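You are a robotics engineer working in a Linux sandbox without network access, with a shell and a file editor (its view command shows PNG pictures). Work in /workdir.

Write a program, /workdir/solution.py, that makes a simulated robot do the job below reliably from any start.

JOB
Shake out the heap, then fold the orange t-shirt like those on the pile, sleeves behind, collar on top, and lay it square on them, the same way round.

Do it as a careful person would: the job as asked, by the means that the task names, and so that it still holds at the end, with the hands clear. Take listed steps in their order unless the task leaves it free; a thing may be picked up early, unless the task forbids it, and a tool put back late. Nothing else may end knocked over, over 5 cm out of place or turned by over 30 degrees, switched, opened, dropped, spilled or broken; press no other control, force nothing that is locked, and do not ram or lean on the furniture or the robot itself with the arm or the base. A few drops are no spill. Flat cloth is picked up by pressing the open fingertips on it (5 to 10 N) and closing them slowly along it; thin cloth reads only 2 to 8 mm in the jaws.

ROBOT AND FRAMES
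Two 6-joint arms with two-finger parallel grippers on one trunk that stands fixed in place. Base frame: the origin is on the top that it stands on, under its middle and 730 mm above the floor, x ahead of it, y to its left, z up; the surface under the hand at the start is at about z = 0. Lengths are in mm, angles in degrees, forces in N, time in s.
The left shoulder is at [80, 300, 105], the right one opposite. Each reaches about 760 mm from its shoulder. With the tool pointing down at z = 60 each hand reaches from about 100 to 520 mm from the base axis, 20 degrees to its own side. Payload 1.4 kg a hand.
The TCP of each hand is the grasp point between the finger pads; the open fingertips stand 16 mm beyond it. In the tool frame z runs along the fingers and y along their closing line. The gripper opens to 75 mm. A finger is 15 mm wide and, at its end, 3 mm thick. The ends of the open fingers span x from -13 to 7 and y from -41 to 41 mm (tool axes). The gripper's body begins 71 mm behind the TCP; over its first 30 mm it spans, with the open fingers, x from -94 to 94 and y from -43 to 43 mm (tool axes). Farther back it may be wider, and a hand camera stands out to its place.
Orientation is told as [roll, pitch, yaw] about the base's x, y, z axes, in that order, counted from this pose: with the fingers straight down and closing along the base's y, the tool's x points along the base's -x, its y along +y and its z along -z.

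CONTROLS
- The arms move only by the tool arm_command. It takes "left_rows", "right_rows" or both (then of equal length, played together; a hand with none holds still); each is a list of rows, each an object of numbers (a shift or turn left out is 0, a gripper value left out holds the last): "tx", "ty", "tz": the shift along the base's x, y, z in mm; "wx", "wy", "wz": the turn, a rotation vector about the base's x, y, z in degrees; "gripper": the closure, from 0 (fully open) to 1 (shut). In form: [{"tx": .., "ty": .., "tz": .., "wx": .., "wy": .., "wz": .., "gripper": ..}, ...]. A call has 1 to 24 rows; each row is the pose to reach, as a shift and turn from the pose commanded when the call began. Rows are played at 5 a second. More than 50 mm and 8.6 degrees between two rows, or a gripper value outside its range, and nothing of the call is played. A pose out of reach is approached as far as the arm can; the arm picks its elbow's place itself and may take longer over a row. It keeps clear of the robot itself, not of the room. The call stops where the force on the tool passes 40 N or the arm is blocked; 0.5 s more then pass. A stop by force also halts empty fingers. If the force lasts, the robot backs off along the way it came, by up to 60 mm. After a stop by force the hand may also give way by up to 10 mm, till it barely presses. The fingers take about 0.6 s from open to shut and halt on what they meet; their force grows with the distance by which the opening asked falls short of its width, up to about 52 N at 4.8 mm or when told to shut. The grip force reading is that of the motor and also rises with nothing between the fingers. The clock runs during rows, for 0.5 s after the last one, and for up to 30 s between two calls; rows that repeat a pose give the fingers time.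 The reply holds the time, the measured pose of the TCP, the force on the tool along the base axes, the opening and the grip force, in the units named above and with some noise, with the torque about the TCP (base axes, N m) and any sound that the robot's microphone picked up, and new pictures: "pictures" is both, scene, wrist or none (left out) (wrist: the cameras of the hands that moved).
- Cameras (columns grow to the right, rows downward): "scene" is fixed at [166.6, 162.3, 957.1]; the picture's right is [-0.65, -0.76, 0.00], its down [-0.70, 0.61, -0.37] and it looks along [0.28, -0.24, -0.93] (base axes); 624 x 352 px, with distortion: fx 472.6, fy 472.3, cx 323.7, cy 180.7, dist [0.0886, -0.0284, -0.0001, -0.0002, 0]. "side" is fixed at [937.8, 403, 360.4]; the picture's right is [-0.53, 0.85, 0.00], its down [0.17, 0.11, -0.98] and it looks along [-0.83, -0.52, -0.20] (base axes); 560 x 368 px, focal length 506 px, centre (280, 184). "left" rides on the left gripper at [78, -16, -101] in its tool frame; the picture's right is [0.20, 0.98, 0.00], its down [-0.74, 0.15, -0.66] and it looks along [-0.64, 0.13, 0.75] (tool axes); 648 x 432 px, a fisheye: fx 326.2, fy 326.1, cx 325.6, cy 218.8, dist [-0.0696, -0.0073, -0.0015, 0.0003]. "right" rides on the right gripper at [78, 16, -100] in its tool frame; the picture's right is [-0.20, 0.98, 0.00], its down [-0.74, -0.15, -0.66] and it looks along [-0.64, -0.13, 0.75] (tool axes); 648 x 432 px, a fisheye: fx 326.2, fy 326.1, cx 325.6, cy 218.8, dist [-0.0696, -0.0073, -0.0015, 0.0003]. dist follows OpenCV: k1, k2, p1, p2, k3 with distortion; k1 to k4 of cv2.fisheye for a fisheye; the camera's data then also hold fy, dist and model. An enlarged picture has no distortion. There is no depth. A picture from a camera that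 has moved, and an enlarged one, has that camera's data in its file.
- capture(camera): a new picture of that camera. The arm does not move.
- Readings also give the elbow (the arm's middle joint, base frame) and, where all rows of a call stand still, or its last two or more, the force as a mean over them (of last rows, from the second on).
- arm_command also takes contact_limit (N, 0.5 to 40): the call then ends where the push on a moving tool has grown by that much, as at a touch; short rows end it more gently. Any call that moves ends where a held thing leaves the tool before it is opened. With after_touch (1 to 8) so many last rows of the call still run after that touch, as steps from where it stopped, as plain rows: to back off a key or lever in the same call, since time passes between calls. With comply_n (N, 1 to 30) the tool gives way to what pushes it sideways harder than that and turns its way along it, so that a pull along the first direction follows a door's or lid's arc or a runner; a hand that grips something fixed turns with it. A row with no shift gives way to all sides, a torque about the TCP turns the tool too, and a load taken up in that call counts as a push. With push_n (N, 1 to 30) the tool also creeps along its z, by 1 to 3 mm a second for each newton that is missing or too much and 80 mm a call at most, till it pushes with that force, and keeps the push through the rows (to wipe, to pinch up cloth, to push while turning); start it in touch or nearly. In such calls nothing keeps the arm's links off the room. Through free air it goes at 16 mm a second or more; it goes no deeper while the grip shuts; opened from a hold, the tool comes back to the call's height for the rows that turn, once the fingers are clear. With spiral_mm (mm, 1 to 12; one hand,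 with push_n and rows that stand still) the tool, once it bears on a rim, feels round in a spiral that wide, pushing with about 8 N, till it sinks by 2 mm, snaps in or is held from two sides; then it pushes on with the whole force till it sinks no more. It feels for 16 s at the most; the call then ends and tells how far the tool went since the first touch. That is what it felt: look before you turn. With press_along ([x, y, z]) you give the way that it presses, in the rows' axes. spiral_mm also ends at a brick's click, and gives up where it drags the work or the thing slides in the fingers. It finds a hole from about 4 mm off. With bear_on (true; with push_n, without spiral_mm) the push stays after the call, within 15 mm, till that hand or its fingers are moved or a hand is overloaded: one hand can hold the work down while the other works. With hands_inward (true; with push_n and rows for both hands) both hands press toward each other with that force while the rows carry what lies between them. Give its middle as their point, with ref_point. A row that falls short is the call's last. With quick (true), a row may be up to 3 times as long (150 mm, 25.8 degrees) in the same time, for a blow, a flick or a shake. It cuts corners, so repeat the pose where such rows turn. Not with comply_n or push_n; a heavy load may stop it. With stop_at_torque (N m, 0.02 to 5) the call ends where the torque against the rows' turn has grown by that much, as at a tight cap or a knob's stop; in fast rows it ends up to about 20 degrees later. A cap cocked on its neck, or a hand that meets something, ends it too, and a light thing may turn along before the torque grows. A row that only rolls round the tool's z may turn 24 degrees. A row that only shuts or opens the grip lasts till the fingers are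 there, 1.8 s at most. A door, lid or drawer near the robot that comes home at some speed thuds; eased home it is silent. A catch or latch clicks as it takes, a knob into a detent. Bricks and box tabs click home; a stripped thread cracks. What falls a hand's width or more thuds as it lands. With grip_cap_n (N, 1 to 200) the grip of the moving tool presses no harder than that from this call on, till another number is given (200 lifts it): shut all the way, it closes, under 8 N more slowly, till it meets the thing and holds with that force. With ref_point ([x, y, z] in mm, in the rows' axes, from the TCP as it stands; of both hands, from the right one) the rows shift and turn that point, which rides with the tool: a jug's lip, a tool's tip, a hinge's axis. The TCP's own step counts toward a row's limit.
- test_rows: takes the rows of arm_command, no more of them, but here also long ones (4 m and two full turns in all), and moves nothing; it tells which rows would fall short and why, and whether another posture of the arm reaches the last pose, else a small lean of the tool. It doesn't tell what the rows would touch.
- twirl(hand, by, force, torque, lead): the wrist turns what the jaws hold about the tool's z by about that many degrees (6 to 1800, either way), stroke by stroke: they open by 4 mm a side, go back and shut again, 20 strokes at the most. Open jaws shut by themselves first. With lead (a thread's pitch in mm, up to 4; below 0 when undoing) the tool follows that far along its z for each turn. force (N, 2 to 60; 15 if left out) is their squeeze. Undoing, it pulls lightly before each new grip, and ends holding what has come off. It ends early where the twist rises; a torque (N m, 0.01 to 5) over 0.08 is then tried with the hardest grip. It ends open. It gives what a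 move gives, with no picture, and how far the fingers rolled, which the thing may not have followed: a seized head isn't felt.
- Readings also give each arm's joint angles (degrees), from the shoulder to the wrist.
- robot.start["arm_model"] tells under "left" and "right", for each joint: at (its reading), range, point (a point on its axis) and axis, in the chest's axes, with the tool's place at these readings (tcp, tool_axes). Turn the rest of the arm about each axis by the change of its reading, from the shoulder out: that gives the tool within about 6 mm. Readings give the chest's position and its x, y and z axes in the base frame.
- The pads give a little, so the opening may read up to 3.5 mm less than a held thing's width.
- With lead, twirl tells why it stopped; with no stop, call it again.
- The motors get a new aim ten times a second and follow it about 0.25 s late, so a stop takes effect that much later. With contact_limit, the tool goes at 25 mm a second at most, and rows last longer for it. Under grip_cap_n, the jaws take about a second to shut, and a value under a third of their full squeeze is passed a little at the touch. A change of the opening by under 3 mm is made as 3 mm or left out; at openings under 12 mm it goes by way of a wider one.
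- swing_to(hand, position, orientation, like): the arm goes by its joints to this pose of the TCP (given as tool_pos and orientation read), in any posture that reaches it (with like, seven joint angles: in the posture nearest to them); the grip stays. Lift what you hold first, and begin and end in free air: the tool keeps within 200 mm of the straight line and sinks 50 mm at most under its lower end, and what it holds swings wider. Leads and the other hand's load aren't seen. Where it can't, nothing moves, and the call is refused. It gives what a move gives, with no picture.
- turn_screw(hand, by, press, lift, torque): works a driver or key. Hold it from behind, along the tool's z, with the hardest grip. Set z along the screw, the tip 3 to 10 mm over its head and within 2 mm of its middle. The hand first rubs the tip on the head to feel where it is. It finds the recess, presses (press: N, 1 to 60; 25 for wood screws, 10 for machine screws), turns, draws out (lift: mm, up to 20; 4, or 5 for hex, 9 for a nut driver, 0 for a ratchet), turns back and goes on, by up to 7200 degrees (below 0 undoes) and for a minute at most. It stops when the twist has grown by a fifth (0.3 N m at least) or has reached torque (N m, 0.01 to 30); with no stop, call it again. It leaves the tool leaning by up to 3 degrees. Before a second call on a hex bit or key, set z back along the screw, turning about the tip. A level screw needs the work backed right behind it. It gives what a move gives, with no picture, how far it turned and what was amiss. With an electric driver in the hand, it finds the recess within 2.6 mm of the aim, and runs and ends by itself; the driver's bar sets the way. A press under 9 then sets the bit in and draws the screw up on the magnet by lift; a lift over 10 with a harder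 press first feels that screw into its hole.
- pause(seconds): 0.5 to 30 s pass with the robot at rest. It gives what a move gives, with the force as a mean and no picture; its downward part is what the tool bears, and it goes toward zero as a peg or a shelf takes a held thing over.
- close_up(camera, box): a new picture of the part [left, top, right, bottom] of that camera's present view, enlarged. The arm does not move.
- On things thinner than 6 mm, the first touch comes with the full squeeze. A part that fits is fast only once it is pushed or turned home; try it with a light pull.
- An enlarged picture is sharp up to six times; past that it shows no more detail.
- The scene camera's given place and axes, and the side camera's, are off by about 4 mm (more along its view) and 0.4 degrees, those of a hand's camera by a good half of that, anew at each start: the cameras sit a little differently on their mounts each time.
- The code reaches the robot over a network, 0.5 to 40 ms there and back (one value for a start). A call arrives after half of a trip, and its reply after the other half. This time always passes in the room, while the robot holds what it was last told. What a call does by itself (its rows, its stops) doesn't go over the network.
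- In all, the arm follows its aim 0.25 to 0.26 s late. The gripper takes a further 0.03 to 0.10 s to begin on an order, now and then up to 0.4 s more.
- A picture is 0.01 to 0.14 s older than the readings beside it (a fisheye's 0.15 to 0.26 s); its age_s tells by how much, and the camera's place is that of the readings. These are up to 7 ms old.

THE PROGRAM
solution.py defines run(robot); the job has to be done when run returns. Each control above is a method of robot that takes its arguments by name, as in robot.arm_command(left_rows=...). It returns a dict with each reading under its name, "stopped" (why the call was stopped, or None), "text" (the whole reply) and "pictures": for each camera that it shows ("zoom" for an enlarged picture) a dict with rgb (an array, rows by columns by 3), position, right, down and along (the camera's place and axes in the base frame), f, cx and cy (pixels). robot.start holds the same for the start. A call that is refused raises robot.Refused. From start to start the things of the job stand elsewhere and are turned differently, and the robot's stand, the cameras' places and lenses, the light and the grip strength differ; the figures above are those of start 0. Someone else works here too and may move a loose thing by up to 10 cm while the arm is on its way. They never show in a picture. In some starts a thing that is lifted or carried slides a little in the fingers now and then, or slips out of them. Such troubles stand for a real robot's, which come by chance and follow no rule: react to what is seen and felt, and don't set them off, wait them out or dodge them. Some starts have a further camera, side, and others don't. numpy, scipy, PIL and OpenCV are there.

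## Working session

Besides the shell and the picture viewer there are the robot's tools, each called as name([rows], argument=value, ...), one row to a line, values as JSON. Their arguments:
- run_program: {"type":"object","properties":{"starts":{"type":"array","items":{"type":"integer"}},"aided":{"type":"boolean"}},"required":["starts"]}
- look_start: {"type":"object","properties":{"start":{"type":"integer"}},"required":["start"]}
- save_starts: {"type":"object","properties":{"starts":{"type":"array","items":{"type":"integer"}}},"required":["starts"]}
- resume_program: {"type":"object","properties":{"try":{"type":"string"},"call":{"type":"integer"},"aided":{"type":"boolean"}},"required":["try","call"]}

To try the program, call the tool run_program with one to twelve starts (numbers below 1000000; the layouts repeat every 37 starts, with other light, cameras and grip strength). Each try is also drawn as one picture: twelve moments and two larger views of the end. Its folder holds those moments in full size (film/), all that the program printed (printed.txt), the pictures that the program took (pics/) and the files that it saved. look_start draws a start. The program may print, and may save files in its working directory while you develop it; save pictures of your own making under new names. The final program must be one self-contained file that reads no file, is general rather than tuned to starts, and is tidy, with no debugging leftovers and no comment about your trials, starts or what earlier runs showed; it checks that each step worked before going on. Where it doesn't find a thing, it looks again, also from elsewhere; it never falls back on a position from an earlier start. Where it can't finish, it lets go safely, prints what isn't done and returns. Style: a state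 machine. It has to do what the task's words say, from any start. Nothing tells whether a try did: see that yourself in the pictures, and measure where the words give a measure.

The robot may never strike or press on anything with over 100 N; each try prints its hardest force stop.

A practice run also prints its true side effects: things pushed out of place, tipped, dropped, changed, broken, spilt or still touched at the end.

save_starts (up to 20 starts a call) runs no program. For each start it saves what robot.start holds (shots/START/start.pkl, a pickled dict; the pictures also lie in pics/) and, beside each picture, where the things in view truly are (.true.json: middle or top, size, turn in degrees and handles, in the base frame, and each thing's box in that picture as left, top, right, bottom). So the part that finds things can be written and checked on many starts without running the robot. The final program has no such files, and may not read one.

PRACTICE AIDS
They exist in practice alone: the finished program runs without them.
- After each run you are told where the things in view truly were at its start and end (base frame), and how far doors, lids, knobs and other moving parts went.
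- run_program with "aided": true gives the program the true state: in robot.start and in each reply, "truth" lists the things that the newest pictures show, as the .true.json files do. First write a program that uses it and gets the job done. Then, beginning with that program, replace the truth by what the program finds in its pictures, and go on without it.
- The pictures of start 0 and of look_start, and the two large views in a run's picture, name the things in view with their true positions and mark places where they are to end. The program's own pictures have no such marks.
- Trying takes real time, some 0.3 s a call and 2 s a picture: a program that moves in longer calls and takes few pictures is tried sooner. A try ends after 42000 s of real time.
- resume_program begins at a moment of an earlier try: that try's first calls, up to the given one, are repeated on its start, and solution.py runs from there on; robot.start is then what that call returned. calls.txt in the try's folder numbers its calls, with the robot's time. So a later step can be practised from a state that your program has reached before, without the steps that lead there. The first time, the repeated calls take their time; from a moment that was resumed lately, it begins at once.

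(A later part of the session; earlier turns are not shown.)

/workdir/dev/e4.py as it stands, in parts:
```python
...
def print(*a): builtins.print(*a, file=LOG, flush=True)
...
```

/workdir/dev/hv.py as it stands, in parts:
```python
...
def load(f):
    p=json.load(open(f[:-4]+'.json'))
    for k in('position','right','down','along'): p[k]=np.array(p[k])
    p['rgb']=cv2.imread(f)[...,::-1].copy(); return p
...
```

```bash
cd /workdir && ls -la . dev dev/src runs && cat dev/src/a_kin.py
```

```text
.:
total 44
drwxr-xr-x  7 agent agent 4096 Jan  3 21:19 .
drwxr-xr-x 22 root  root  4096 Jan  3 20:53 ..
drwxr-xr-x  3 agent agent 4096 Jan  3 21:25 dev
drwxr-xr-x  2 agent agent 4096 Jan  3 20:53 pics
drwxr-xr-x 19 agent agent 4096 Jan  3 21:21 runs
drwxr-xr-x 39 agent agent 4096 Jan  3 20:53 shots
-rw-r--r--  1 agent agent 8327 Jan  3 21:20 solution.py
drwxr-xr-x  3 agent agent 4096 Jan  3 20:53 start0

dev:
total 17648
drwxr-xr-x 3 agent agent    4096 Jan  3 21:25 .
drwxr-xr-x 7 agent agent    4096 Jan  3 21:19 ..
-rw-r--r-- 1 agent agent    4328 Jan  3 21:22 ba.py
-rw-r--r-- 1 agent agent   20929 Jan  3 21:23 ba16.pkl
-rw-r--r-- 1 agent agent    1622 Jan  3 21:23 ba2.py
-rw-r--r-- 1 agent agent   20929 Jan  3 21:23 ba28.pkl
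-rw-r--r-- 1 agent agent   20929 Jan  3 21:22 ba31.pkl
-rw-r--r-- 1 agent agent   20929 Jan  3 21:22 ba8.pkl
-rw-r--r-- 1 agent agent    1516 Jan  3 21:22 cam.py
-rw-r--r-- 1 agent agent    1715 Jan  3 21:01 col.py
-rw-r--r-- 1 agent agent    1740 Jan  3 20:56 e2.py
-rw-r--r-- 1 agent agent    4762 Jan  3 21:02 e3.py
-rw-r--r-- 1 agent agent    1946 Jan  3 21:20 e4.py
-rw-r--r-- 1 agent agent     744 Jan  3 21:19 hv.py
-rw-r--r-- 1 agent agent     693 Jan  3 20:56 kin0.py
-rw-r--r-- 1 agent agent    5337 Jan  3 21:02 lib0.py
-rw-r--r-- 1 agent agent    1022 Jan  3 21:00 look.py
-rw-r--r-- 1 agent agent    1306 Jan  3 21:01 look2.py
-rw-r--r-- 1 agent agent 1796688 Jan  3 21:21 m.png
-rw-r--r-- 1 agent agent 4582331 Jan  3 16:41 m0.png
-rw-r--r-- 1 agent agent 2331617 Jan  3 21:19 m1.png
-rw-r--r-- 1 agent agent 4438394 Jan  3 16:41 m12.png
-rw-r--r-- 1 agent agent 4380225 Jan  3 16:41 m24.png
-rw-r--r-- 1 agent agent  336068 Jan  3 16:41 m36.png
-rw-r--r-- 1 agent agent     910 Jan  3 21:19 mk.py
-rw-r--r-- 1 agent agent     784 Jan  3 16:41 mont.py
-rw-r--r-- 1 agent agent     936 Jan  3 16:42 mont2.py
drwxr-xr-x 2 agent agent    4096 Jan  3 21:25 src
-rw-r--r-- 1 agent agent    2669 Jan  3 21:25 surv.py
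-rw-r--r-- 1 agent agent     589 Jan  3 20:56 t.py

dev/src:
total 24
drwxr-xr-x 2 agent agent 4096 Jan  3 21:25 .
drwxr-xr-x 3 agent agent 4096 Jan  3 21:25 ..
-rw-r--r-- 1 agent agent 6883 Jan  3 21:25 a_kin.py
-rw-r--r-- 1 agent agent 5577 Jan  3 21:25 b_cam.py

runs:
total 76
drwxr-xr-x 19 agent agent 4096 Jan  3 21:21 .
drwxr-xr-x  7 agent agent 4096 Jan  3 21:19 ..
drwxr-xr-x  2 agent agent 4096 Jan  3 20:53 003_start0
drwxr-xr-x  4 agent agent 4096 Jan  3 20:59 004_start14
drwxr-xr-x  4 agent agent 4096 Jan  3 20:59 004_start15
drwxr-xr-x  4 agent agent 4096 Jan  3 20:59 004_start31
drwxr-xr-x  4 agent agent 4096 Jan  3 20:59 004_start8
drwxr-xr-x  4 agent agent 4096 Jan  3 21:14 005_start12
drwxr-xr-x  4 agent agent 4096 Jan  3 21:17 005_start14
drwxr-xr-x  4 agent agent 4096 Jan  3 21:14 005_start15
drwxr-xr-x  4 agent agent 4096 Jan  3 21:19 005_start16
drwxr-xr-x  4 agent agent 4096 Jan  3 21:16 005_start28
drwxr-xr-x  4 agent agent 4096 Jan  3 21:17 005_start31
drwxr-xr-x  4 agent agent 4096 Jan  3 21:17 005_start36
drwxr-xr-x  4 agent agent 4096 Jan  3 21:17 005_start8
drwxr-xr-x  4 agent agent 4096 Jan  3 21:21 007_start16
drwxr-xr-x  4 agent agent 4096 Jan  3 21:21 007_start28
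drwxr-xr-x  4 agent agent 4096 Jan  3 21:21 007_start31
drwxr-xr-x  4 agent agent 4096 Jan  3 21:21 007_start8
"""Shake out a heaped t-shirt, fold it like those on the pile and lay it on them."""
import itertools
from dataclasses import dataclass, replace

import cv2
import numpy as np
from scipy import ndimage
from scipy.spatial.transform import Rotation

# Lengths are in mm and angles in degrees throughout.

# ---------------------------------------------------------------- geometry

UP = np.array([0.0, 0.0, 1.0])


def norm(v):
    return np.linalg.norm(v, axis=-1)


def unit(v):
    return v / (norm(v)[..., None] + 1e-9)


def heading(deg):
    return np.stack([np.cos(np.radians(deg)), np.sin(np.radians(deg))], -1)


def angle(v):
    return np.degrees(np.arctan2(v[..., 1], v[..., 0]))


def wrap(deg, period=360.0):
    return (deg + period / 2) % period - period / 2


def left_of(v):
    return np.stack([-v[..., 1], v[..., 0]], -1)


def at_height(xy, z):
    xy = np.asarray(xy, float)[..., :2]
    return np.concatenate([xy, np.broadcast_to(np.asarray(z, float)[..., None], xy[..., :1].shape)], -1)


def turn(axis, deg):
    """Rotation matrices about the x (0), y (1) or z (2) axis."""
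    a = np.radians(deg)
    i, j = (axis + 1) % 3, (axis + 2) % 3
    m = np.zeros(np.shape(a) + (3, 3))
    m[..., axis, axis] = 1.0
    m[..., i, i] = m[..., j, j] = np.cos(a)
    m[..., j, i], m[..., i, j] = np.sin(a), -np.sin(a)
    return m


# ---------------------------------------------------------------- arm model

HANDS = ("left", "right")
OTHER = {"left": "right", "right": "left"}
FINGERS_DOWN = np.diag([-1.0, 1.0, -1.0])
UPPER_ARM, FOREARM, WRIST, ELBOW_SET = 264.0, 252.3, 74.0, 13.77
TOOL = np.array([44.0, 0.0, 166.3])
JOINT_LOW = np.array([-144.0, -60.0, 30.0, -84.0, 12.0, -114.0])
JOINT_HIGH = np.array([168.0, 108.0, 160.0, 85.0, 168.0, 114.0])
# The arm as balls: foot, shoulder, upper arm, elbow, forearm, wrist, gripper, camera, fingers.
BALL_RADII = np.array([52, 50, 42, 42, 42, 52, 48, 42, 42, 48, 42, 42, 42, 44, 44, 18, 22, 32, 16], float)
TOOL_BALLS = np.array([[-44, 0, -125], [-50, 25, -88], [-50, -25, -88], [35, 0, -112], [80, 0, -104],
                       [-15, 0, -42], [0, 0, 0]], float)


class Arm:
    """Kinematics of one arm. Joint values are always motor readings; poses are where the tool really is."""

    def __init__(self, hand, errors=None):
        self.side = 1.0 if hand == "left" else -1.0
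        self.sags = errors is not None
        errors = np.zeros(15) if errors is None else errors
        self.offsets, shift, self.camera_shift, self.camera_turn = np.split(errors, [6, 9, 12])
        self.base = np.array([60.0, 300.0 * self.side, 105.0]) + shift

    def deviation(self, q):
        """What the joints stand off their readings: fixed offsets and the sag under the links' weight."""
        d = np.zeros(q.shape) + self.offsets
        if self.sags:
            levers = np.sin(np.radians(np.cumsum(q[..., 1:4], -1) - [0.0, ELBOW_SET, 0.0]))
            d[..., 1:4] += levers @ np.array([[0.6, 0.0, 0.0], [0.36, 0.6, 0.0], [0.09, 0.15, 0.5]])
        return d

    def chain(self, q):
        q = np.asarray(q, float)
        j1, j2, j3, j4, j5, j6 = np.moveaxis(q + self.deviation(q), -1, 0)
        yaw = turn(2, -self.side * j1)
        upper, fore, hand = (yaw @ turn(1, a) for a in (j2, j2 + j3 - ELBOW_SET, j2 + j3 + j4))
        shoulder = self.base + 20.0 * yaw[..., 0]
        elbow = shoulder + UPPER_ARM * upper[..., 2]
        wrist = elbow + FOREARM * fore[..., 2]
        cross = wrist + WRIST * hand[..., 2]
        axes = hand @ turn(0, -self.side * (j5 - 90.0)) @ turn(2, -self.side * j6)
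        return shoulder, elbow, wrist, cross, fore, hand, axes

    def pose(self, q):
        _, _, _, cross, _, _, axes = self.chain(q)
        return cross + axes @ TOOL, axes

    def balls(self, q):
        shoulder, elbow, wrist, cross, fore, hand, axes = self.chain(q)
        knob = elbow - 58.0 * fore[..., 0]
        links = [np.broadcast_to(self.base - 55.0 * UP, shoulder.shape)]
        links += [shoulder + (elbow - shoulder) * s for s in (0, 0.25, 0.5, 0.75, 1)]
        links += [knob + (wrist - knob) * s for s in (0, 1 / 3, 2 / 3, 1)] + [cross, cross - 55.0 * hand[..., 0]]
        return np.stack(links + [cross + axes @ (TOOL + ball) for ball in TOOL_BALLS], -2)

    def joints(self, p, axes):
        """Readings that put the tool at this pose; NaN where it is out of reach."""
        d = p - axes @ TOOL - self.base
        out = at_height(heading(angle(d)), 0.0)
        x, z = axes[..., 0], axes[..., 2]
        pitch = np.arctan2((z * out).sum(-1), z[..., 2]) % (2 * np.pi)
        r = norm(d[..., :2]) - 20.0 - WRIST * np.sin(pitch)
        h = d[..., 2] - WRIST * np.cos(pitch)
        bend = np.arccos(np.clip((r * r + h * h - UPPER_ARM ** 2 - FOREARM ** 2) / (2 * UPPER_ARM * FOREARM), -1, 1))
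        j2 = np.arctan2(r, h) - np.arctan2(FOREARM * np.sin(bend), UPPER_ARM + FOREARM * np.cos(bend))
        j3 = bend + np.radians(ELBOW_SET)
        j5 = np.pi / 2 + self.side * np.arcsin(np.clip(np.cross(out, z)[..., 2], -1, 1))
        unrolled = out * np.cos(pitch)[..., None] - UP * np.sin(pitch)[..., None]
        j6 = -self.side * np.arctan2((np.cross(unrolled, x) * z).sum(-1), (unrolled * x).sum(-1))
        real = np.degrees(np.stack([-self.side * np.radians(angle(d)), j2, j3, pitch - j2 - j3, j5, j6], -1))
        q = real - self.deviation(real - self.offsets)
        return np.where(((q > JOINT_LOW) & (q < JOINT_HIGH)).all(-1, keepdims=True), q, np.nan)

    def bearing(self, p):
        return angle(np.asarray(p)[..., :2] - self.base[:2])

    def posture(self, p, roll, lean, tilt=0.0):
        """Joints for the tool at p, turned from the arm's bearing by roll, leant about the line in which the
        fingers close, and then tilted away from the shoulder."""
        axes = turn(2, self.bearing(p)) @ turn(1, -tilt) @ turn(2, roll) @ turn(1, -lean) @ FINGERS_DOWN
        return self.joints(p, axes)

    def own_gap(self, balls):
        """Least distance of the hand from its own foot and upper arm, and of the arm from the robot's mast."""
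        own = ball_gap(balls[..., 10:, :], BALL_RADII[10:], balls[..., :5, :], BALL_RADII[:5])
        mast = norm(balls[..., :2] - [-10.0, 0.0]) - BALL_RADII - np.where(balls[..., 2] < 160, 50.0, 28.0)
        return np.minimum(own, mast.min(-1))


def ball_gap(a, a_radii, b, b_radii):
    return (norm(a[..., :, None, :] - b[..., None, :, :]) - a_radii[:, None] - b_radii).min((-1, -2))


def arms_gap(a, b):
    return ball_gap(a, BALL_RADII, b, BALL_RADII)


NOMINAL = {hand: Arm(hand) for hand in HANDS}


def read_pose(reply, hand):
    axes = Rotation.from_euler("xyz", reply[hand + "_orientation"], degrees=True).as_matrix() @ FINGERS_DOWN
    return np.array(reply[hand + "_tool_pos"], float), axes


def read_joints(reply, hand):
    return np.delete(np.array(reply[hand + "_joint angles"], float), 2)
```

```bash
cd /workdir && cat dev/src/b_cam.py && cat dev/lib0.py && cat dev/e3.py && cat dev/e4.py
```

```text
# ---------------------------------------------------------------- hand cameras

class Camera:
    """The fisheye on one hand: its lens, its seat on the tool and the part of the picture that the hand leaves free."""

    def __init__(self, reply, hand):
        picture = reply["pictures"][hand]
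        p, axes = read_pose(reply, hand)
        self.seat = axes.T @ (np.asarray(picture["position"]) - p)
        self.axes = Rotation.from_matrix(axes.T @ np.stack([picture[k] for k in ("right", "down", "along")], 1))
        self.focal = np.array([picture["f"], picture["fy"]])
        self.centre = np.array([picture["cx"], picture["cy"]]) - 0.5
        self.lens = np.r_[np.asarray(picture["dist"])[::-1], 1.0]

    def place(self, arm, q):
        p, axes = arm.pose(q)
        seated = Rotation.from_rotvec(arm.camera_turn, degrees=True) * self.axes
        return p + axes @ (self.seat + arm.camera_shift), axes @ seated.as_matrix()

    def pixels(self, local):
        across = np.hypot(local[..., 0], local[..., 1]) + 1e-6
        theta = np.minimum(np.arctan2(across, local[..., 2]), 1.4)
        scale = theta * np.polyval(self.lens.astype(local.dtype), theta * theta) / across
        return local[..., :2] * scale[..., None] * self.focal.astype(local.dtype) + self.centre.astype(local.dtype)

    def rays(self, pixels):
        flat = (pixels - self.centre) / self.focal
        theta = bent = norm(flat)
        for _ in range(8):
            theta = bent / np.polyval(self.lens, theta * theta)
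        return at_height(unit(flat) * np.sin(theta)[..., None], np.cos(theta))

    def margin(self, pixels):
        """How many pixels inside the picture and clear of the shut fingers these lie."""
        u, v = np.abs(pixels[..., 0] - self.centre[0]), pixels[..., 1]
        return np.minimum.reduce([v - 2, 318 - np.hypot(u, v - self.centre[1]), 0.62 * (150 + 1.25 * u - v), 320 - v])


@dataclass
class View:
    """One picture of a hand camera and the joints of both arms when it was taken."""
    hand: str
    rgb: np.ndarray
    joints: dict


# ---------------------------------------------------------------- self-calibration

# Expected size of: six joint offsets, the shift of the arm's foot, the camera's shift and its turn.
ERROR_SIZES = np.array([0.7, 0.8, 1.0, 2.5, 2.0, 2.5, 6, 6, 4, 2, 2, 2, 0.25, 0.25, 0.25])
FLOOR_Z = -730.0


def matched_rays(views, cameras):
    """Features seen in two views: the views' numbers and the rays to them in each camera's axes."""
    sift, matcher, found = cv2.SIFT_create(1500, contrastThreshold=0.02), cv2.BFMatcher(), []
    for view in views:
        camera = cameras[view.hand]
        free = camera.margin(np.moveaxis(np.indices(view.rgb.shape[:2])[::-1], 0, -1)) > 3
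        keys, descriptors = sift.detectAndCompute(cv2.cvtColor(view.rgb, cv2.COLOR_RGB2GRAY), free.astype(np.uint8))
        found.append((camera.rays(np.array([key.pt for key in keys]).reshape(-1, 2) - 0.25), descriptors))
    numbers, rays = [], []
    for i, j in itertools.combinations(range(len(views)), 2):
        if min(len(found[i][0]), len(found[j][0])) < 20:
            continue
        pairs = matcher.knnMatch(found[i][1], found[j][1], k=2)
        good = sorted((a for a, b in pairs if a.distance < 0.72 * b.distance), key=lambda match: match.distance)
        if len(good) < 20:
            continue
        a, b = found[i][0][[m.queryIdx for m in good]], found[j][0][[m.trainIdx for m in good]]
        _, agree = cv2.findEssentialMat(a[:, :2] / a[:, 2:], b[:, :2] / b[:, 2:], np.eye(3), cv2.RANSAC, 0.999, 0.005)
        keep = np.flatnonzero(agree)[:80] if agree is not None else []
        if len(keep) >= 18:
            numbers += [(i, j)] * len(keep)
            rays += list(zip(a[keep], b[keep]))
    return np.array(numbers, int).reshape(-1, 2), np.array(rays).reshape(-1, 2, 3)


def calibrate(views, cameras):
    """Arm models under which the rays to the same features of the room meet, and how many do meet."""
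    numbers, rays = matched_rays(views, cameras)

    def models(x):
        return {hand: Arm(hand, part * ERROR_SIZES) for hand, part in zip(HANDS, x.reshape(2, -1))}

    def misses(x):
        """In pixels: by how much two rays pass each other, and how far apart they strike the floor."""
        arms = models(x)
        places = [cameras[v.hand].place(arms[v.hand], v.joints[v.hand]) for v in views]
        origins, axes = (np.array(part)[numbers] for part in zip(*places))
        world = np.einsum("nkij,nkj->nki", axes, rays)
        normals = np.cross((origins[:, 0] - origins[:, 1])[:, None], world)
        passing = (normals[:, 0] * world[:, 1]).sum(-1) / np.sqrt((normals ** 2).sum((1, 2)) + 25.0)
        reach = (FLOOR_Z - origins[:, 0, 2]) / np.minimum(world[:, 0, 2], -0.05)
        on_floor = unit(origins[:, 0] + world[:, 0] * reach[:, None] - origins[:, 1])
        apart = (np.cross(on_floor, world[:, 1]) * unit(normals[:, 1])).sum(-1) / np.sqrt(2.0)
        return np.r_[passing, apart] * cameras["left"].focal[0]

    x, count = np.zeros(2 * len(ERROR_SIZES)), len(numbers)
    for tolerance in (20, 12, 8, 5, 3, 2, 1.5, 1.0, 1.0, 0.7, 0.7, 0.7):
        miss = misses(x)
        slopes = np.stack([(misses(x + 1e-3 * step) - miss) / 1e-3 for step in np.eye(len(x))], 1)
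        weights = 1.0 / (1.0 + (miss / tolerance) ** 2) ** 2
        weights[count:] *= 0.5 * (tolerance <= 1.5)
        x -= np.linalg.solve(slopes.T @ (slopes * weights[:, None]) + np.eye(len(x)), slopes.T @ (miss * weights) + x)
    return models(x), int((np.abs(misses(x)[:count]) < 1.0).sum())


import time
import numpy as np
import cv2
from scipy.spatial.transform import Rotation as Rot

HANDS = ("left", "right")
SIDE = {"left": 1.0, "right": -1.0}
BASE = {"left": np.array([60.0, 300.0, 105.0]), "right": np.array([60.0, -300.0, 105.0])}
DOWN = np.diag([-1.0, 1.0, -1.0])
UP = np.array([0.0, 0.0, 1.0])

def turn(axis, deg):
    return Rot.from_euler(axis, deg, degrees=True).as_matrix()

def frame(az, tilt, roll=0.0):
    return turn("z", az) @ turn("y", -tilt) @ turn("z", roll) @ DOWN

def bearing(hand, p):
    return np.degrees(np.arctan2(p[1] - BASE[hand][1], p[0] - BASE[hand][0]))

def joints(hand, p, R):
    d = np.asarray(p) - R @ [44.0, 0.0, 166.3] - BASE[hand]
    az = np.arctan2(d[1], d[0])
    er = np.array([np.cos(az), np.sin(az), 0.0]); et = np.array([-er[1], er[0], 0.0])
    z = R[:, 2]
    pitch = np.arctan2(z @ er, z[2]) % (2 * np.pi)
    r = d @ er - 74.0 * np.sin(pitch) - 20.0
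    h = d[2] - 74.0 * np.cos(pitch)
    c = (r * r + h * h - 264.0 ** 2 - 252.3 ** 2) / (2 * 264.0 * 252.3)
    if abs(c) > 1:
        return None
    bend = np.arccos(c)
    j2 = np.arctan2(r, h) - np.arctan2(252.3 * np.sin(bend), 264.0 + 252.3 * c)
    j3 = bend + np.radians(13.77)
    x0 = er * np.cos(pitch) - UP * np.sin(pitch)
    j6 = np.arctan2(np.cross(x0, R[:, 0]) @ z, x0 @ R[:, 0])
    s = SIDE[hand]
    return np.degrees([-s * az, j2, j3, pitch - j2 - j3, np.pi / 2 + s * np.arcsin(z @ et), -s * j6])

LOW = np.array([-145, -70, 28, -85, 8, -115]); HIGH = np.array([170, 110, 165, 86, 172, 115])
def reachable(hand, p, R):
    q = joints(hand, p, R)
    return q is not None and bool(np.all(q > LOW) and np.all(q < HIGH))

def least_tilt(hand, p, roll=0.0, lo=0):
    for t in range(lo, 125, 3):
        R = frame(bearing(hand, p), t, roll)
        if reachable(hand, p, R):
            return R
    return None

class Arms:
    def __init__(self, robot):
        self.robot = robot
        self.last = robot.start
        self.cmd = {h: self.read(h) for h in HANDS}
    def read(self, h):
        return (np.array(self.last[h + "_tool_pos"], float),
                Rot.from_euler("xyz", self.last[h + "_orientation"], degrees=True).as_matrix() @ DOWN)
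    def play(self, poses, **kw):
        """poses: hand -> list of (p, R, grip)"""
        n = len(next(iter(poses.values())))
        for i in range(0, n, 24):
            args = {}
            for h, ps in poses.items():
                p0, R0 = self.cmd[h]; rows = []
                for p, R, g in ps[i:i + 24]:
                    if not reachable(h, p, R): print('  !! unreachable', h, np.round(p), joints(h, p, R))
                    w = Rot.from_matrix(R @ R0.T).as_rotvec(degrees=True)
                    row = dict(zip(("tx", "ty", "tz", "wx", "wy", "wz"), map(float, [*(p - p0), *w])))
                    if g is not None: row["gripper"] = float(g)
                    rows.append(row)
                args[h + "_rows"] = rows
            t = time.time(); t0 = self.last['time_s']
            self.last = r = self.robot.arm_command(**args, **kw)
            odd = [l for l in r['text'].split('\n') if not l.startswith(('left_', 'right_', 'chest', 'time_s')) and 'joints allow' not in l]
            for h, ps in poses.items():
                self.cmd[h] = ps[i:i + 24][-1][:2]
                print('t=%.1f (+%.1f, real %.0f) %s cmd %s at %s F %s w %.1f' % (r['time_s'], r['time_s'] - t0, time.time() - t, h, np.round(self.cmd[h][0]), r[h + '_tool_pos'], r[h + '_contact_force'], r[h + '_width']), r['stopped'] or '', odd or '')
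                if r['stopped'] or 'out of reach' in r['text']:
                    self.cmd[h] = self.read(h)
            if r['stopped']: break
        return self.last
    def rows(self, ways, step=48.0, deg=8.3):
        """ways: list of dict hand -> (p, R, grip) ; optional key 'n' least number of rows"""
        hands = [h for h in HANDS if any(h in w for w in ways)]
        cur = {h: self.cmd[h] for h in hands}; out = {h: [] for h in hands}
        for w in ways:
            n = w.get('n', 1); goal = {}
            for h in hands:
                g = tuple(w.get(h, ())) + (None,) * 3
                p = cur[h][0] if g[0] is None else np.array(g[0], float)
                R = cur[h][1] if g[1] is None else g[1]
                v = Rot.from_matrix(R @ cur[h][1].T).as_rotvec()
                goal[h] = (p, R, g[2], v)
                n = max(n, int(np.ceil(max(np.linalg.norm(p - cur[h][0]) / step, np.degrees(np.linalg.norm(v)) / deg))))
            for h in hands:
                p, R, g, v = goal[h]
                for i in range(1, n + 1):
                    out[h].append((cur[h][0] + (p - cur[h][0]) * i / n, Rot.from_rotvec(v * i / n).as_matrix() @ cur[h][1], g))
                cur[h] = (p, R)
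        return out
    def go(self, *ways, step=48.0, deg=8.3, **kw):
        if step > 50 or deg > 8.6: kw['quick'] = True
        return self.play(self.rows(ways, step, deg), **kw)

def fk(hand,q):
    s=SIDE[hand]; a=np.radians(q); az=-s*q[0]
    er=np.array([np.cos(np.radians(az)),np.sin(np.radians(az)),0])
    def d(t): return er*np.sin(t)+UP*np.cos(t)
    sh=BASE[hand]+20*er; el=sh+264*d(a[1]); w=el+252.3*d(a[1]+a[2]-np.radians(13.77)); p5=w+74*d(a[1]+a[2]+a[3])
    R=turn('z',az)@turn('y',q[1]+q[2]+q[3])@turn('x',-s*(q[4]-90))@turn('z',-s*q[5])
    return p5+R@[44,0,166.3],R

import builtins, json
LOG = open('log.txt', 'w')
def print(*a): builtins.print(*a, file=LOG, flush=True)
def shirt(r):
    t = [t for t in r.get('truth', []) if 'orange' in t['name']]
    return {k: t[0][k] for k in ('own_corners', 'neck', 'lies_open')} if t else None
X1, Y1, RES = 800, 500, 2
def topview(p):
    im = ortho(p, -100, X1, -800, Y1, RES, 8)
    f = cv2.GaussianBlur(im, (0, 0), 0.8).astype(float) + 4
    a = np.log(f[..., 0] / f[..., 1]); b = np.log(f[..., 2] / f[..., 1])
    g = (a < -0.05) & (b < 0.05) & (f[..., 1] > 80) & (a + b < -0.2)
    m = (a - np.median(a[g]) > 0.46).astype('u1')
    m = cv2.morphologyEx(m, cv2.MORPH_CLOSE, np.ones((5, 5)))
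    c = max(cv2.findContours(m, cv2.RETR_EXTERNAL, cv2.CHAIN_APPROX_NONE)[0], key=cv2.contourArea)
    m[:] = 0; cv2.drawContours(m, [c], 0, 1, -1)
    i, j = np.nonzero(m)
    return np.c_[X1 - i * RES, Y1 - j * RES].astype(float)
def tip(P, score, r=38):
    t = P[np.argmax(score)]
    return P[np.linalg.norm(P - t, axis=1) < r].mean(0)
def at(h, x, y, z, g=None, lo=0, roll=0):
    p = np.array([x, y, z], float)
    return (p, least_tilt(h, p, roll, lo), g)
def run(robot):
    a = Arms(robot)
    PARK = {h: (np.array([230., SIDE[h] * 440, 300]), frame(SIDE[h] * 40, 45), 0.4) for h in HANDS}
    def look(tag):
        r = robot.capture(camera='scene'); print('LOOK', tag, shirt(r))
        cv2.imwrite('v_%s.jpg' % tag, ortho(r['pictures']['scene'], -50, 750, -700, 400, 2, 8)[..., ::-1])
        return topview(r['pictures']['scene'])
    def pinch(pts):
        up = {h: at(h, *p, 110, 0.35, lo=9) for h, p in pts.items()}
        a.go(up, {h: ([*p, 7], up[h][1]) for h, p in pts.items()} | {'n': 3}, *[{h: (None, None, g) for h in pts} for g in (0.35, 0.6, 0.8, 1)])
        return up
    def release(hs):
        a.go({h: (None, None, 0.5) for h in hs}, {h: at(h, *a.cmd[h][0][:2], 140) for h in hs}, {h: PARK[h] for h in hs}, step=90, deg=16)
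    def handlook(h, q):
        p, R = fk(h, q); a.go({h: (p, R, 1)}, {h: ()}, {h: ()}, step=90, deg=16, pictures='both'); print('HANDLOOK', h, a.last[h + '_joint angles'])
    a.go(PARK)
    handlook('right', [42, -35, 68, 84, 89, 79]); handlook('right', [-4, -17, 94, 63, 81, 106]); a.go({'right': PARK['right']})
    handlook('left', [15, 13, 35, 84, 63, 112]); handlook('left', [-3, 10, 48, 81, 82, 107]); a.go({'left': PARK['left']})
    P = look('0'); c = P.mean(0)
    g = tip(P, np.linalg.norm(P - c, axis=1)); R_, L_ = 'right', 'left'
    for k in (1, 2):
        up = pinch({R_: g})
        hi = at(R_, 330, -60, 560); lo = (hi[0] - [0, 0, 110], hi[1])
        a.go({R_: up[R_][:2]}, {R_: hi}, step=75, deg=13)
        a.go(*[{R_: p} for p in (lo, hi, lo, hi, hi)], step=140)
        e = np.array([400, -400. if k == 1 else -480])
        a.go({R_: at(R_, 330, -20, 480)}, {R_: at(R_, *e, 50, lo=15)})
        if k == 1: release([R_])
        P = look(str(k)); g = tip(P, np.linalg.norm(P - e, axis=1))
    up = pinch({L_: g}); d = np.linalg.norm(g - e); print('dist', d)
    def stretch(d, yc, z):
        pose = lambda d, z=z, x=400: {h: at(h, x, yc + SIDE[h] * d / 2, z, lo=75) for h in HANDS}
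        a.go(pose(d))
        for k in range(8):
            d += 20; a.go(pose(d))
            T = (a.last['right_contact_force'][1] - a.last['left_contact_force'][1]) / 2
            dm = a.last['left_tool_pos'][1] - a.last['right_tool_pos'][1]
            print('STRETCH', d, dm, T)
            if T > 4.5: break
        d = dm - 5
        a.go(*[pose(d, zz, xx) for zz, xx in ((z, 400), (z - 90, 340), (z, 440), (z - 90, 340), (z, 440), (z, 400))], step=145, deg=25, pictures='both')
        print('HUNG', shirt(a.last)); robot.capture(camera='side')
        return d
    d = stretch(d - 20, -150, 400)
    a.go({h: at(h, 270, -200 + SIDE[h] * d / 2, 340) for h in HANDS}, {h: at(h, 490, -270 + SIDE[h] * d / 2, 50, lo=15) for h in HANDS})
    E = {h: a.cmd[h][0][:2] for h in HANDS}
    release(HANDS)
    P = look('3'); D = tip(P, -P[:, 0])
    if abs(D[1] - E[L_][1]) > abs(D[1] - E[R_][1]): pts = {L_: tip(P, P[:, 1] + 0.5 * P[:, 0]), R_: D}
    else: pts = {L_: D, R_: tip(P, -P[:, 1] + 0.5 * P[:, 0])}
    up = pinch(pts); d = np.linalg.norm(pts[L_] - pts[R_]); print('dist', d)
    a.go({h: up[h][:2] for h in HANDS})
    d = stretch(d - 40, -150, 450)
    a.go({h: at(h, 500, -150 + SIDE[h] * d / 2, 400) for h in HANDS}, {h: at(h, 330, -150 + SIDE[h] * d / 2, 180) for h in HANDS}, {h: at(h, 200 - SIDE[h] * 30, -150 + SIDE[h] * d / 2, 40) for h in HANDS})
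    release(HANDS)
    P = look('4')
    p = robot.start['pictures']['scene']; uv = project(p, np.c_[P, np.zeros(len(P))])[0]
    robot.close_up(camera='scene', box=[int(v) for v in (*np.maximum(uv.min(0) - 8, 0), *np.minimum(uv.max(0) + 8, [624, 352]))])

import builtins, json, pickle
LOG = open('log.txt', 'w')
def print(*a): builtins.print(*a, file=LOG, flush=True)
def margin(uv):
    u,v=uv[...,0],uv[...,1]
    return np.minimum.reduce([v,320-np.hypot(u-325,v-219),(160+1.3*abs(u-325)-v)*0.7,330-v])
def run(robot):
    a = Arms(robot); d = robot.start; P0 = dict(a.cmd)
    def camat(h,p,R):
        p0,R0=P0[h]; c=dict(d['pictures'][h]); M=R@R0.T
        c['position']=p+M@(c['position']-p0)
        for k in('right','down','along'): c[k]=M@c[k]
        return c
    def swing(h, q, **kw):
        q0 = joints(h, *a.cmd[h]); q = np.array(q, float)
        for n in range(1, 60):
            ps = [fk(h, q0 + (q - q0) * i / n) for i in range(n + 1)]
            if all(np.linalg.norm(x[0] - y[0]) < 95 and Rot.from_matrix(x[1] @ y[1].T).magnitude() < 0.3 for x, y in zip(ps, ps[1:])): break
        return a.play({h: [(*x, 1) for x in ps[1:] + ps[-1:] * 2]}, quick=True, **kw)
    PARK = [-60, -20, 75, 80, 90, 0]
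    rng = np.random.default_rng(int(d['pictures']['scene']['position'][2] * 10))
    out = [('start', d)]
    for h in HANDS: swing(h, PARK)
    r = robot.capture(camera='scene'); out.append(('scene', r))
    T = {t['name']: t for t in d['truth']}
    b = T['linen board']
    B = np.array([[b['centre'][0] + i * 130, b['centre'][1] + j * 130, 0] for i in (-1, 0, 1) for j in (-1, 0, 1)])
    for h in HANDS:
        qs = []
        while len(qs) < 14:
            q = rng.uniform([-20, -40, 35, -20, 40, -110], [75, 60, 130, 84, 140, 110])
            p, R = fk(h, q); c = camat(h, p, R)
            if p[2] < 190 or c['position'][2] < 230 or p[0] < 200 or c['position'][0] < 130 or SIDE[h] * p[1] < -100: continue
            if margin(project(c, B)[0]).min() > 0: qs.append(q)
        qs.sort(key=lambda q: q[5])
        for q in qs + [qs[5], qs[2]]:
            out.append((h, swing(h, q, pictures='wrist')))
        swing(h, PARK)
    pickle.dump(out, open('cal.pkl', 'wb'))
```

```bash
cd /workdir && python3 dev/mk.py 2 620 start0/pics/000_scene.png start0/pics/000_side.png start0/pics/000_left.png start0/pics/000_right.png && cat dev/mk.py dev/cam.py dev/hv.py dev/surv.py; ls runs/005_start8 runs/007_start8; python3 -c "
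import json
for t in json.load(open('shots/0/pics/'+[f for f in __import__('os').listdir('shots/0/pics') if 'scene' in f and 'true' in f][0])): print(t)"
```

```text
import sys,glob,cv2,numpy as np
def mont(files,cols,w,out='dev/m.png',label=True):
    ims=[]
    for f in files:
        im=cv2.imread(f) if isinstance(f,str) else f
        im=cv2.resize(im,(w,int(im.shape[0]*w/im.shape[1])),interpolation=cv2.INTER_AREA)
        if isinstance(f,str) and label:
            t=f.replace('runs/','').replace('pics/','').replace('.png','').replace('.jpg','').replace('start','s')
            cv2.putText(im,t,(3,12),0,0.42,(0,0,0),3);cv2.putText(im,t,(3,12),0,0.42,(0,255,255),1)
        ims.append(im)
    rows=[]
    for i in range(0,len(ims),cols):
        g=ims[i:i+cols];h=max(x.shape[0] for x in g)
        g=[np.pad(x,((0,h-x.shape[0]),(0,0),(0,0))) for x in g]
        while len(g)<cols:g.append(np.zeros_like(g[0]))
        rows.append(np.hstack(g))
    cv2.imwrite(out,np.vstack(rows))
if __name__=='__main__':
    mont(sys.argv[3:],int(sys.argv[1]),int(sys.argv[2]))
import numpy as np, cv2
def project(p, P):
    P=np.asarray(P,float); d=P-np.asarray(p['position'])
    x=d@np.asarray(p['right']); y=d@np.asarray(p['down']); z=d@np.asarray(p['along'])
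    m=p.get('model'); fx=p['f']; fy=p.get('fy',fx)
    if m=='fisheye':
        r=np.hypot(x,y)+1e-9; th=np.arctan2(r,z); k=p['dist']
        td=th*(1+k[0]*th**2+k[1]*th**4+k[2]*th**6+k[3]*th**8)
        u=x/r*td; v=y/r*td; ok=th<1.15
    else:
        zz=np.maximum(z,1e-3); u=x/zz; v=y/zz; r2=u*u+v*v; ok=(z>1)&(r2<1.6)
        if m=='radial':
            k=p['dist']; s=1+k[0]*r2+k[1]*r2**2+k[4]*r2**3
            u,v=u*s+2*k[2]*u*v+k[3]*(r2+2*u*u), v*s+k[2]*(r2+2*v*v)+2*k[3]*u*v
    return np.stack([u*fx+p['cx'],v*fy+p['cy']],-1),ok
def ortho(p,x0=-400,x1=800,y0=-900,y1=900,res=3,z=0):
    xs=np.arange(x1,x0,-res); ys=np.arange(y1,y0,-res)
    X,Y=np.meshgrid(xs,ys,indexing='ij')
    uv,ok=project(p,np.stack([X,Y,np.full(X.shape,z)],-1))
    uv[~ok]=-10
    return cv2.remap(p['rgb'],uv[...,0].astype('f4'),uv[...,1].astype('f4'),cv2.INTER_LINEAR)
def rays(p, uv):
    """unit rays in camera axes"""
    uv=np.asarray(uv,float); x=(uv[...,0]-p['cx'])/p['f']; y=(uv[...,1]-p['cy'])/p.get('fy',p['f'])
    rd=np.hypot(x,y)+1e-9; m=p.get('model'); t=rd.copy()
    if m:
        k=p['dist']; k=k if m=='fisheye' else [k[0],k[1],k[4],0]
        for i in range(8): t=rd/(1+k[0]*t**2+k[1]*t**4+k[2]*t**6+k[3]*t**8)
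    th=t if m=='fisheye' else np.arctan(t)
    return np.stack([x/rd*np.sin(th),y/rd*np.sin(th),np.cos(th)],-1)
import sys,json,glob; sys.path.insert(0,'dev')
from cam import *; from mk import mont
def load(f):
    p=json.load(open(f[:-4]+'.json'))
    for k in('position','right','down','along'): p[k]=np.array(p[k])
    p['rgb']=cv2.imread(f)[...,::-1].copy(); return p
if __name__=='__main__':
  ims=[]
  for s in (8,31):
    fs=sorted(glob.glob(f'runs/005_start{s}/pics/*_right.png'))[1:3]+sorted(glob.glob(f'runs/005_start{s}/pics/*_left.png'))[1:3]
    sc=load(sorted(glob.glob(f'runs/005_start{s}/pics/*_scene.png'))[5]); o0=ortho(sc,-50,750,-700,500,2.5)
    e=cv2.Canny(cv2.GaussianBlur(o0,(0,0),1.5),30,60)>0
    if s==8: ims+=fs
    for f in fs:
        o=ortho(load(f),-50,750,-700,500,2.5); o[e]=255; ims.append(o[...,::-1])
  mont(ims,4,440)
import sys,pickle
exec(open('dev/src/a_kin.py').read()+open('dev/src/b_cam.py').read())
np.set_printoptions(precision=1,suppress=True,linewidth=200)
d=pickle.load(open('shots/0/start.pkl','rb'))
for h in HANDS:
    q=read_joints(d,h); print(NOMINAL[h].pose(q)[0],read_pose(d,h)[0],NOMINAL[h].joints(*read_pose(d,h)),q)
    A=Arm(h,ERROR_SIZES*np.random.randn(15)); q=np.array([20,10,60,50,70,100.]); print(A.joints(*A.pose(q)))
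arm=NOMINAL['left']; cam=Camera(d,'left'); rng=np.random.default_rng(0)
Q=rng.uniform([-110,-45,35,-30,30,-110],[100,70,140,83,150,110],(40000,6)).round()
B=arm.balls(Q); o,ax=cam.place(arm,Q)
ok=((B[:,5:,2]-BALL_RADII[5:]).min(1)>150)&(arm.own_gap(B)>25)&((B[...,1]-BALL_RADII).min(1)>25)&(ax[:,2,2]<-0.3)&(norm(B[...,:2]-[150,300]).max(1)<480)&(B[...,0].min(1)>-150)&(B[...,1].max(1)<640)
Q,B,o,ax=Q[ok],B[ok],o[ok],ax[ok]; print(len(Q))
G=np.array([[x,y,0.] for x in range(-320,730,50) for y in range(-25,750,50)]); G=G[norm(G[:,:2]-[60,300])>90]
def qual(G):
    D=G[None]-o[:,None]; dist=norm(D); vis=cam.margin(cam.pixels(np.einsum('npi,nij->npj',D,ax)))>15
    for k in range(11):
        c=B[:,k]-o; t=np.clip(np.einsum('npi,ni->np',D,c)/dist**2,0,1); vis&=norm(D*t[...,None]-c[:,None])>BALL_RADII[k]+10
    return vis*np.minimum(1,(3.0/(dist**2/o[:,2:]/326)))
Ql=np.maximum(qual(G),qual(G*[1,-1,1]))
# information on the error model from camera poses
def camj(Q,tcp=False):
    J=[]
    f=(lambda A:A.pose(Q)) if tcp else (lambda A:cam.place(A,Q))
    p0,a0=f(Arm('left',np.zeros(15)))
    for e in np.eye(15):
        p,a=f(Arm('left',e*ERROR_SIZES*0.01)); J.append(np.c_[(p-p0)/(1 if tcp else 3),Rotation.from_matrix(a@a0.transpose(0,2,1)).as_rotvec(degrees=True)/0.2]*100)
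    return np.stack(J,-1)
J=camj(Q); I=np.einsum('nki,nkj->nij',J,J)*np.where(ax[:,0,2]>0.15,1,0.2)[:,None,None]
W=np.array([arm.posture(np.array(p,float),0,l) for p,l in (([250,0,16],5),([400,300,16],5),([450,-50,16],22),([200,-250,16],30))]); JW=camj(W,True)[:,:3].reshape(-1,15)
def score(S,v=False):
    C=np.linalg.inv(np.eye(15)+I[S].sum(0)); e=np.sqrt(np.trace(JW@C@JW.T)/4); c=Ql[S].max(0)
    if v: print(e,c.mean(),(c==0).mean())
    return c.mean()-0.08*e-0.5*(c==0).mean()
S=list(rng.choice(len(Q),10)); b=score(S)
for it in range(150000):
    T=list(S); T[rng.integers(10)]=rng.integers(len(Q)); s=score(T)
    if s>b: S,b=T,s
score(S,True)
P=np.vstack([[0,25,75,80,90,0],Q[S]]); Dm=np.abs(P[:,None]-P).max(-1); best=None
for it in range(200000):
    t=np.r_[0,1+rng.permutation(10)]; c=Dm[t[:-1],t[1:]].sum()
    if best is None or c<best[0]: best=(c,t)
for i in best[1][1:]: k=S[i-1]; print(Q[k].astype(int).tolist(),o[k],ax[k,:,2],B[k,-1])
runs/005_start8:
calls.txt
film
film.png
log.txt
pics
printed.txt
solution.py
v_0.jpg
v_1.jpg
v_2.jpg
v_3.jpg
v_4.jpg

runs/007_start8:
cal.pkl
calls.txt
film
film.png
log.txt
pics
printed.txt
solution.py
time_s
things
```

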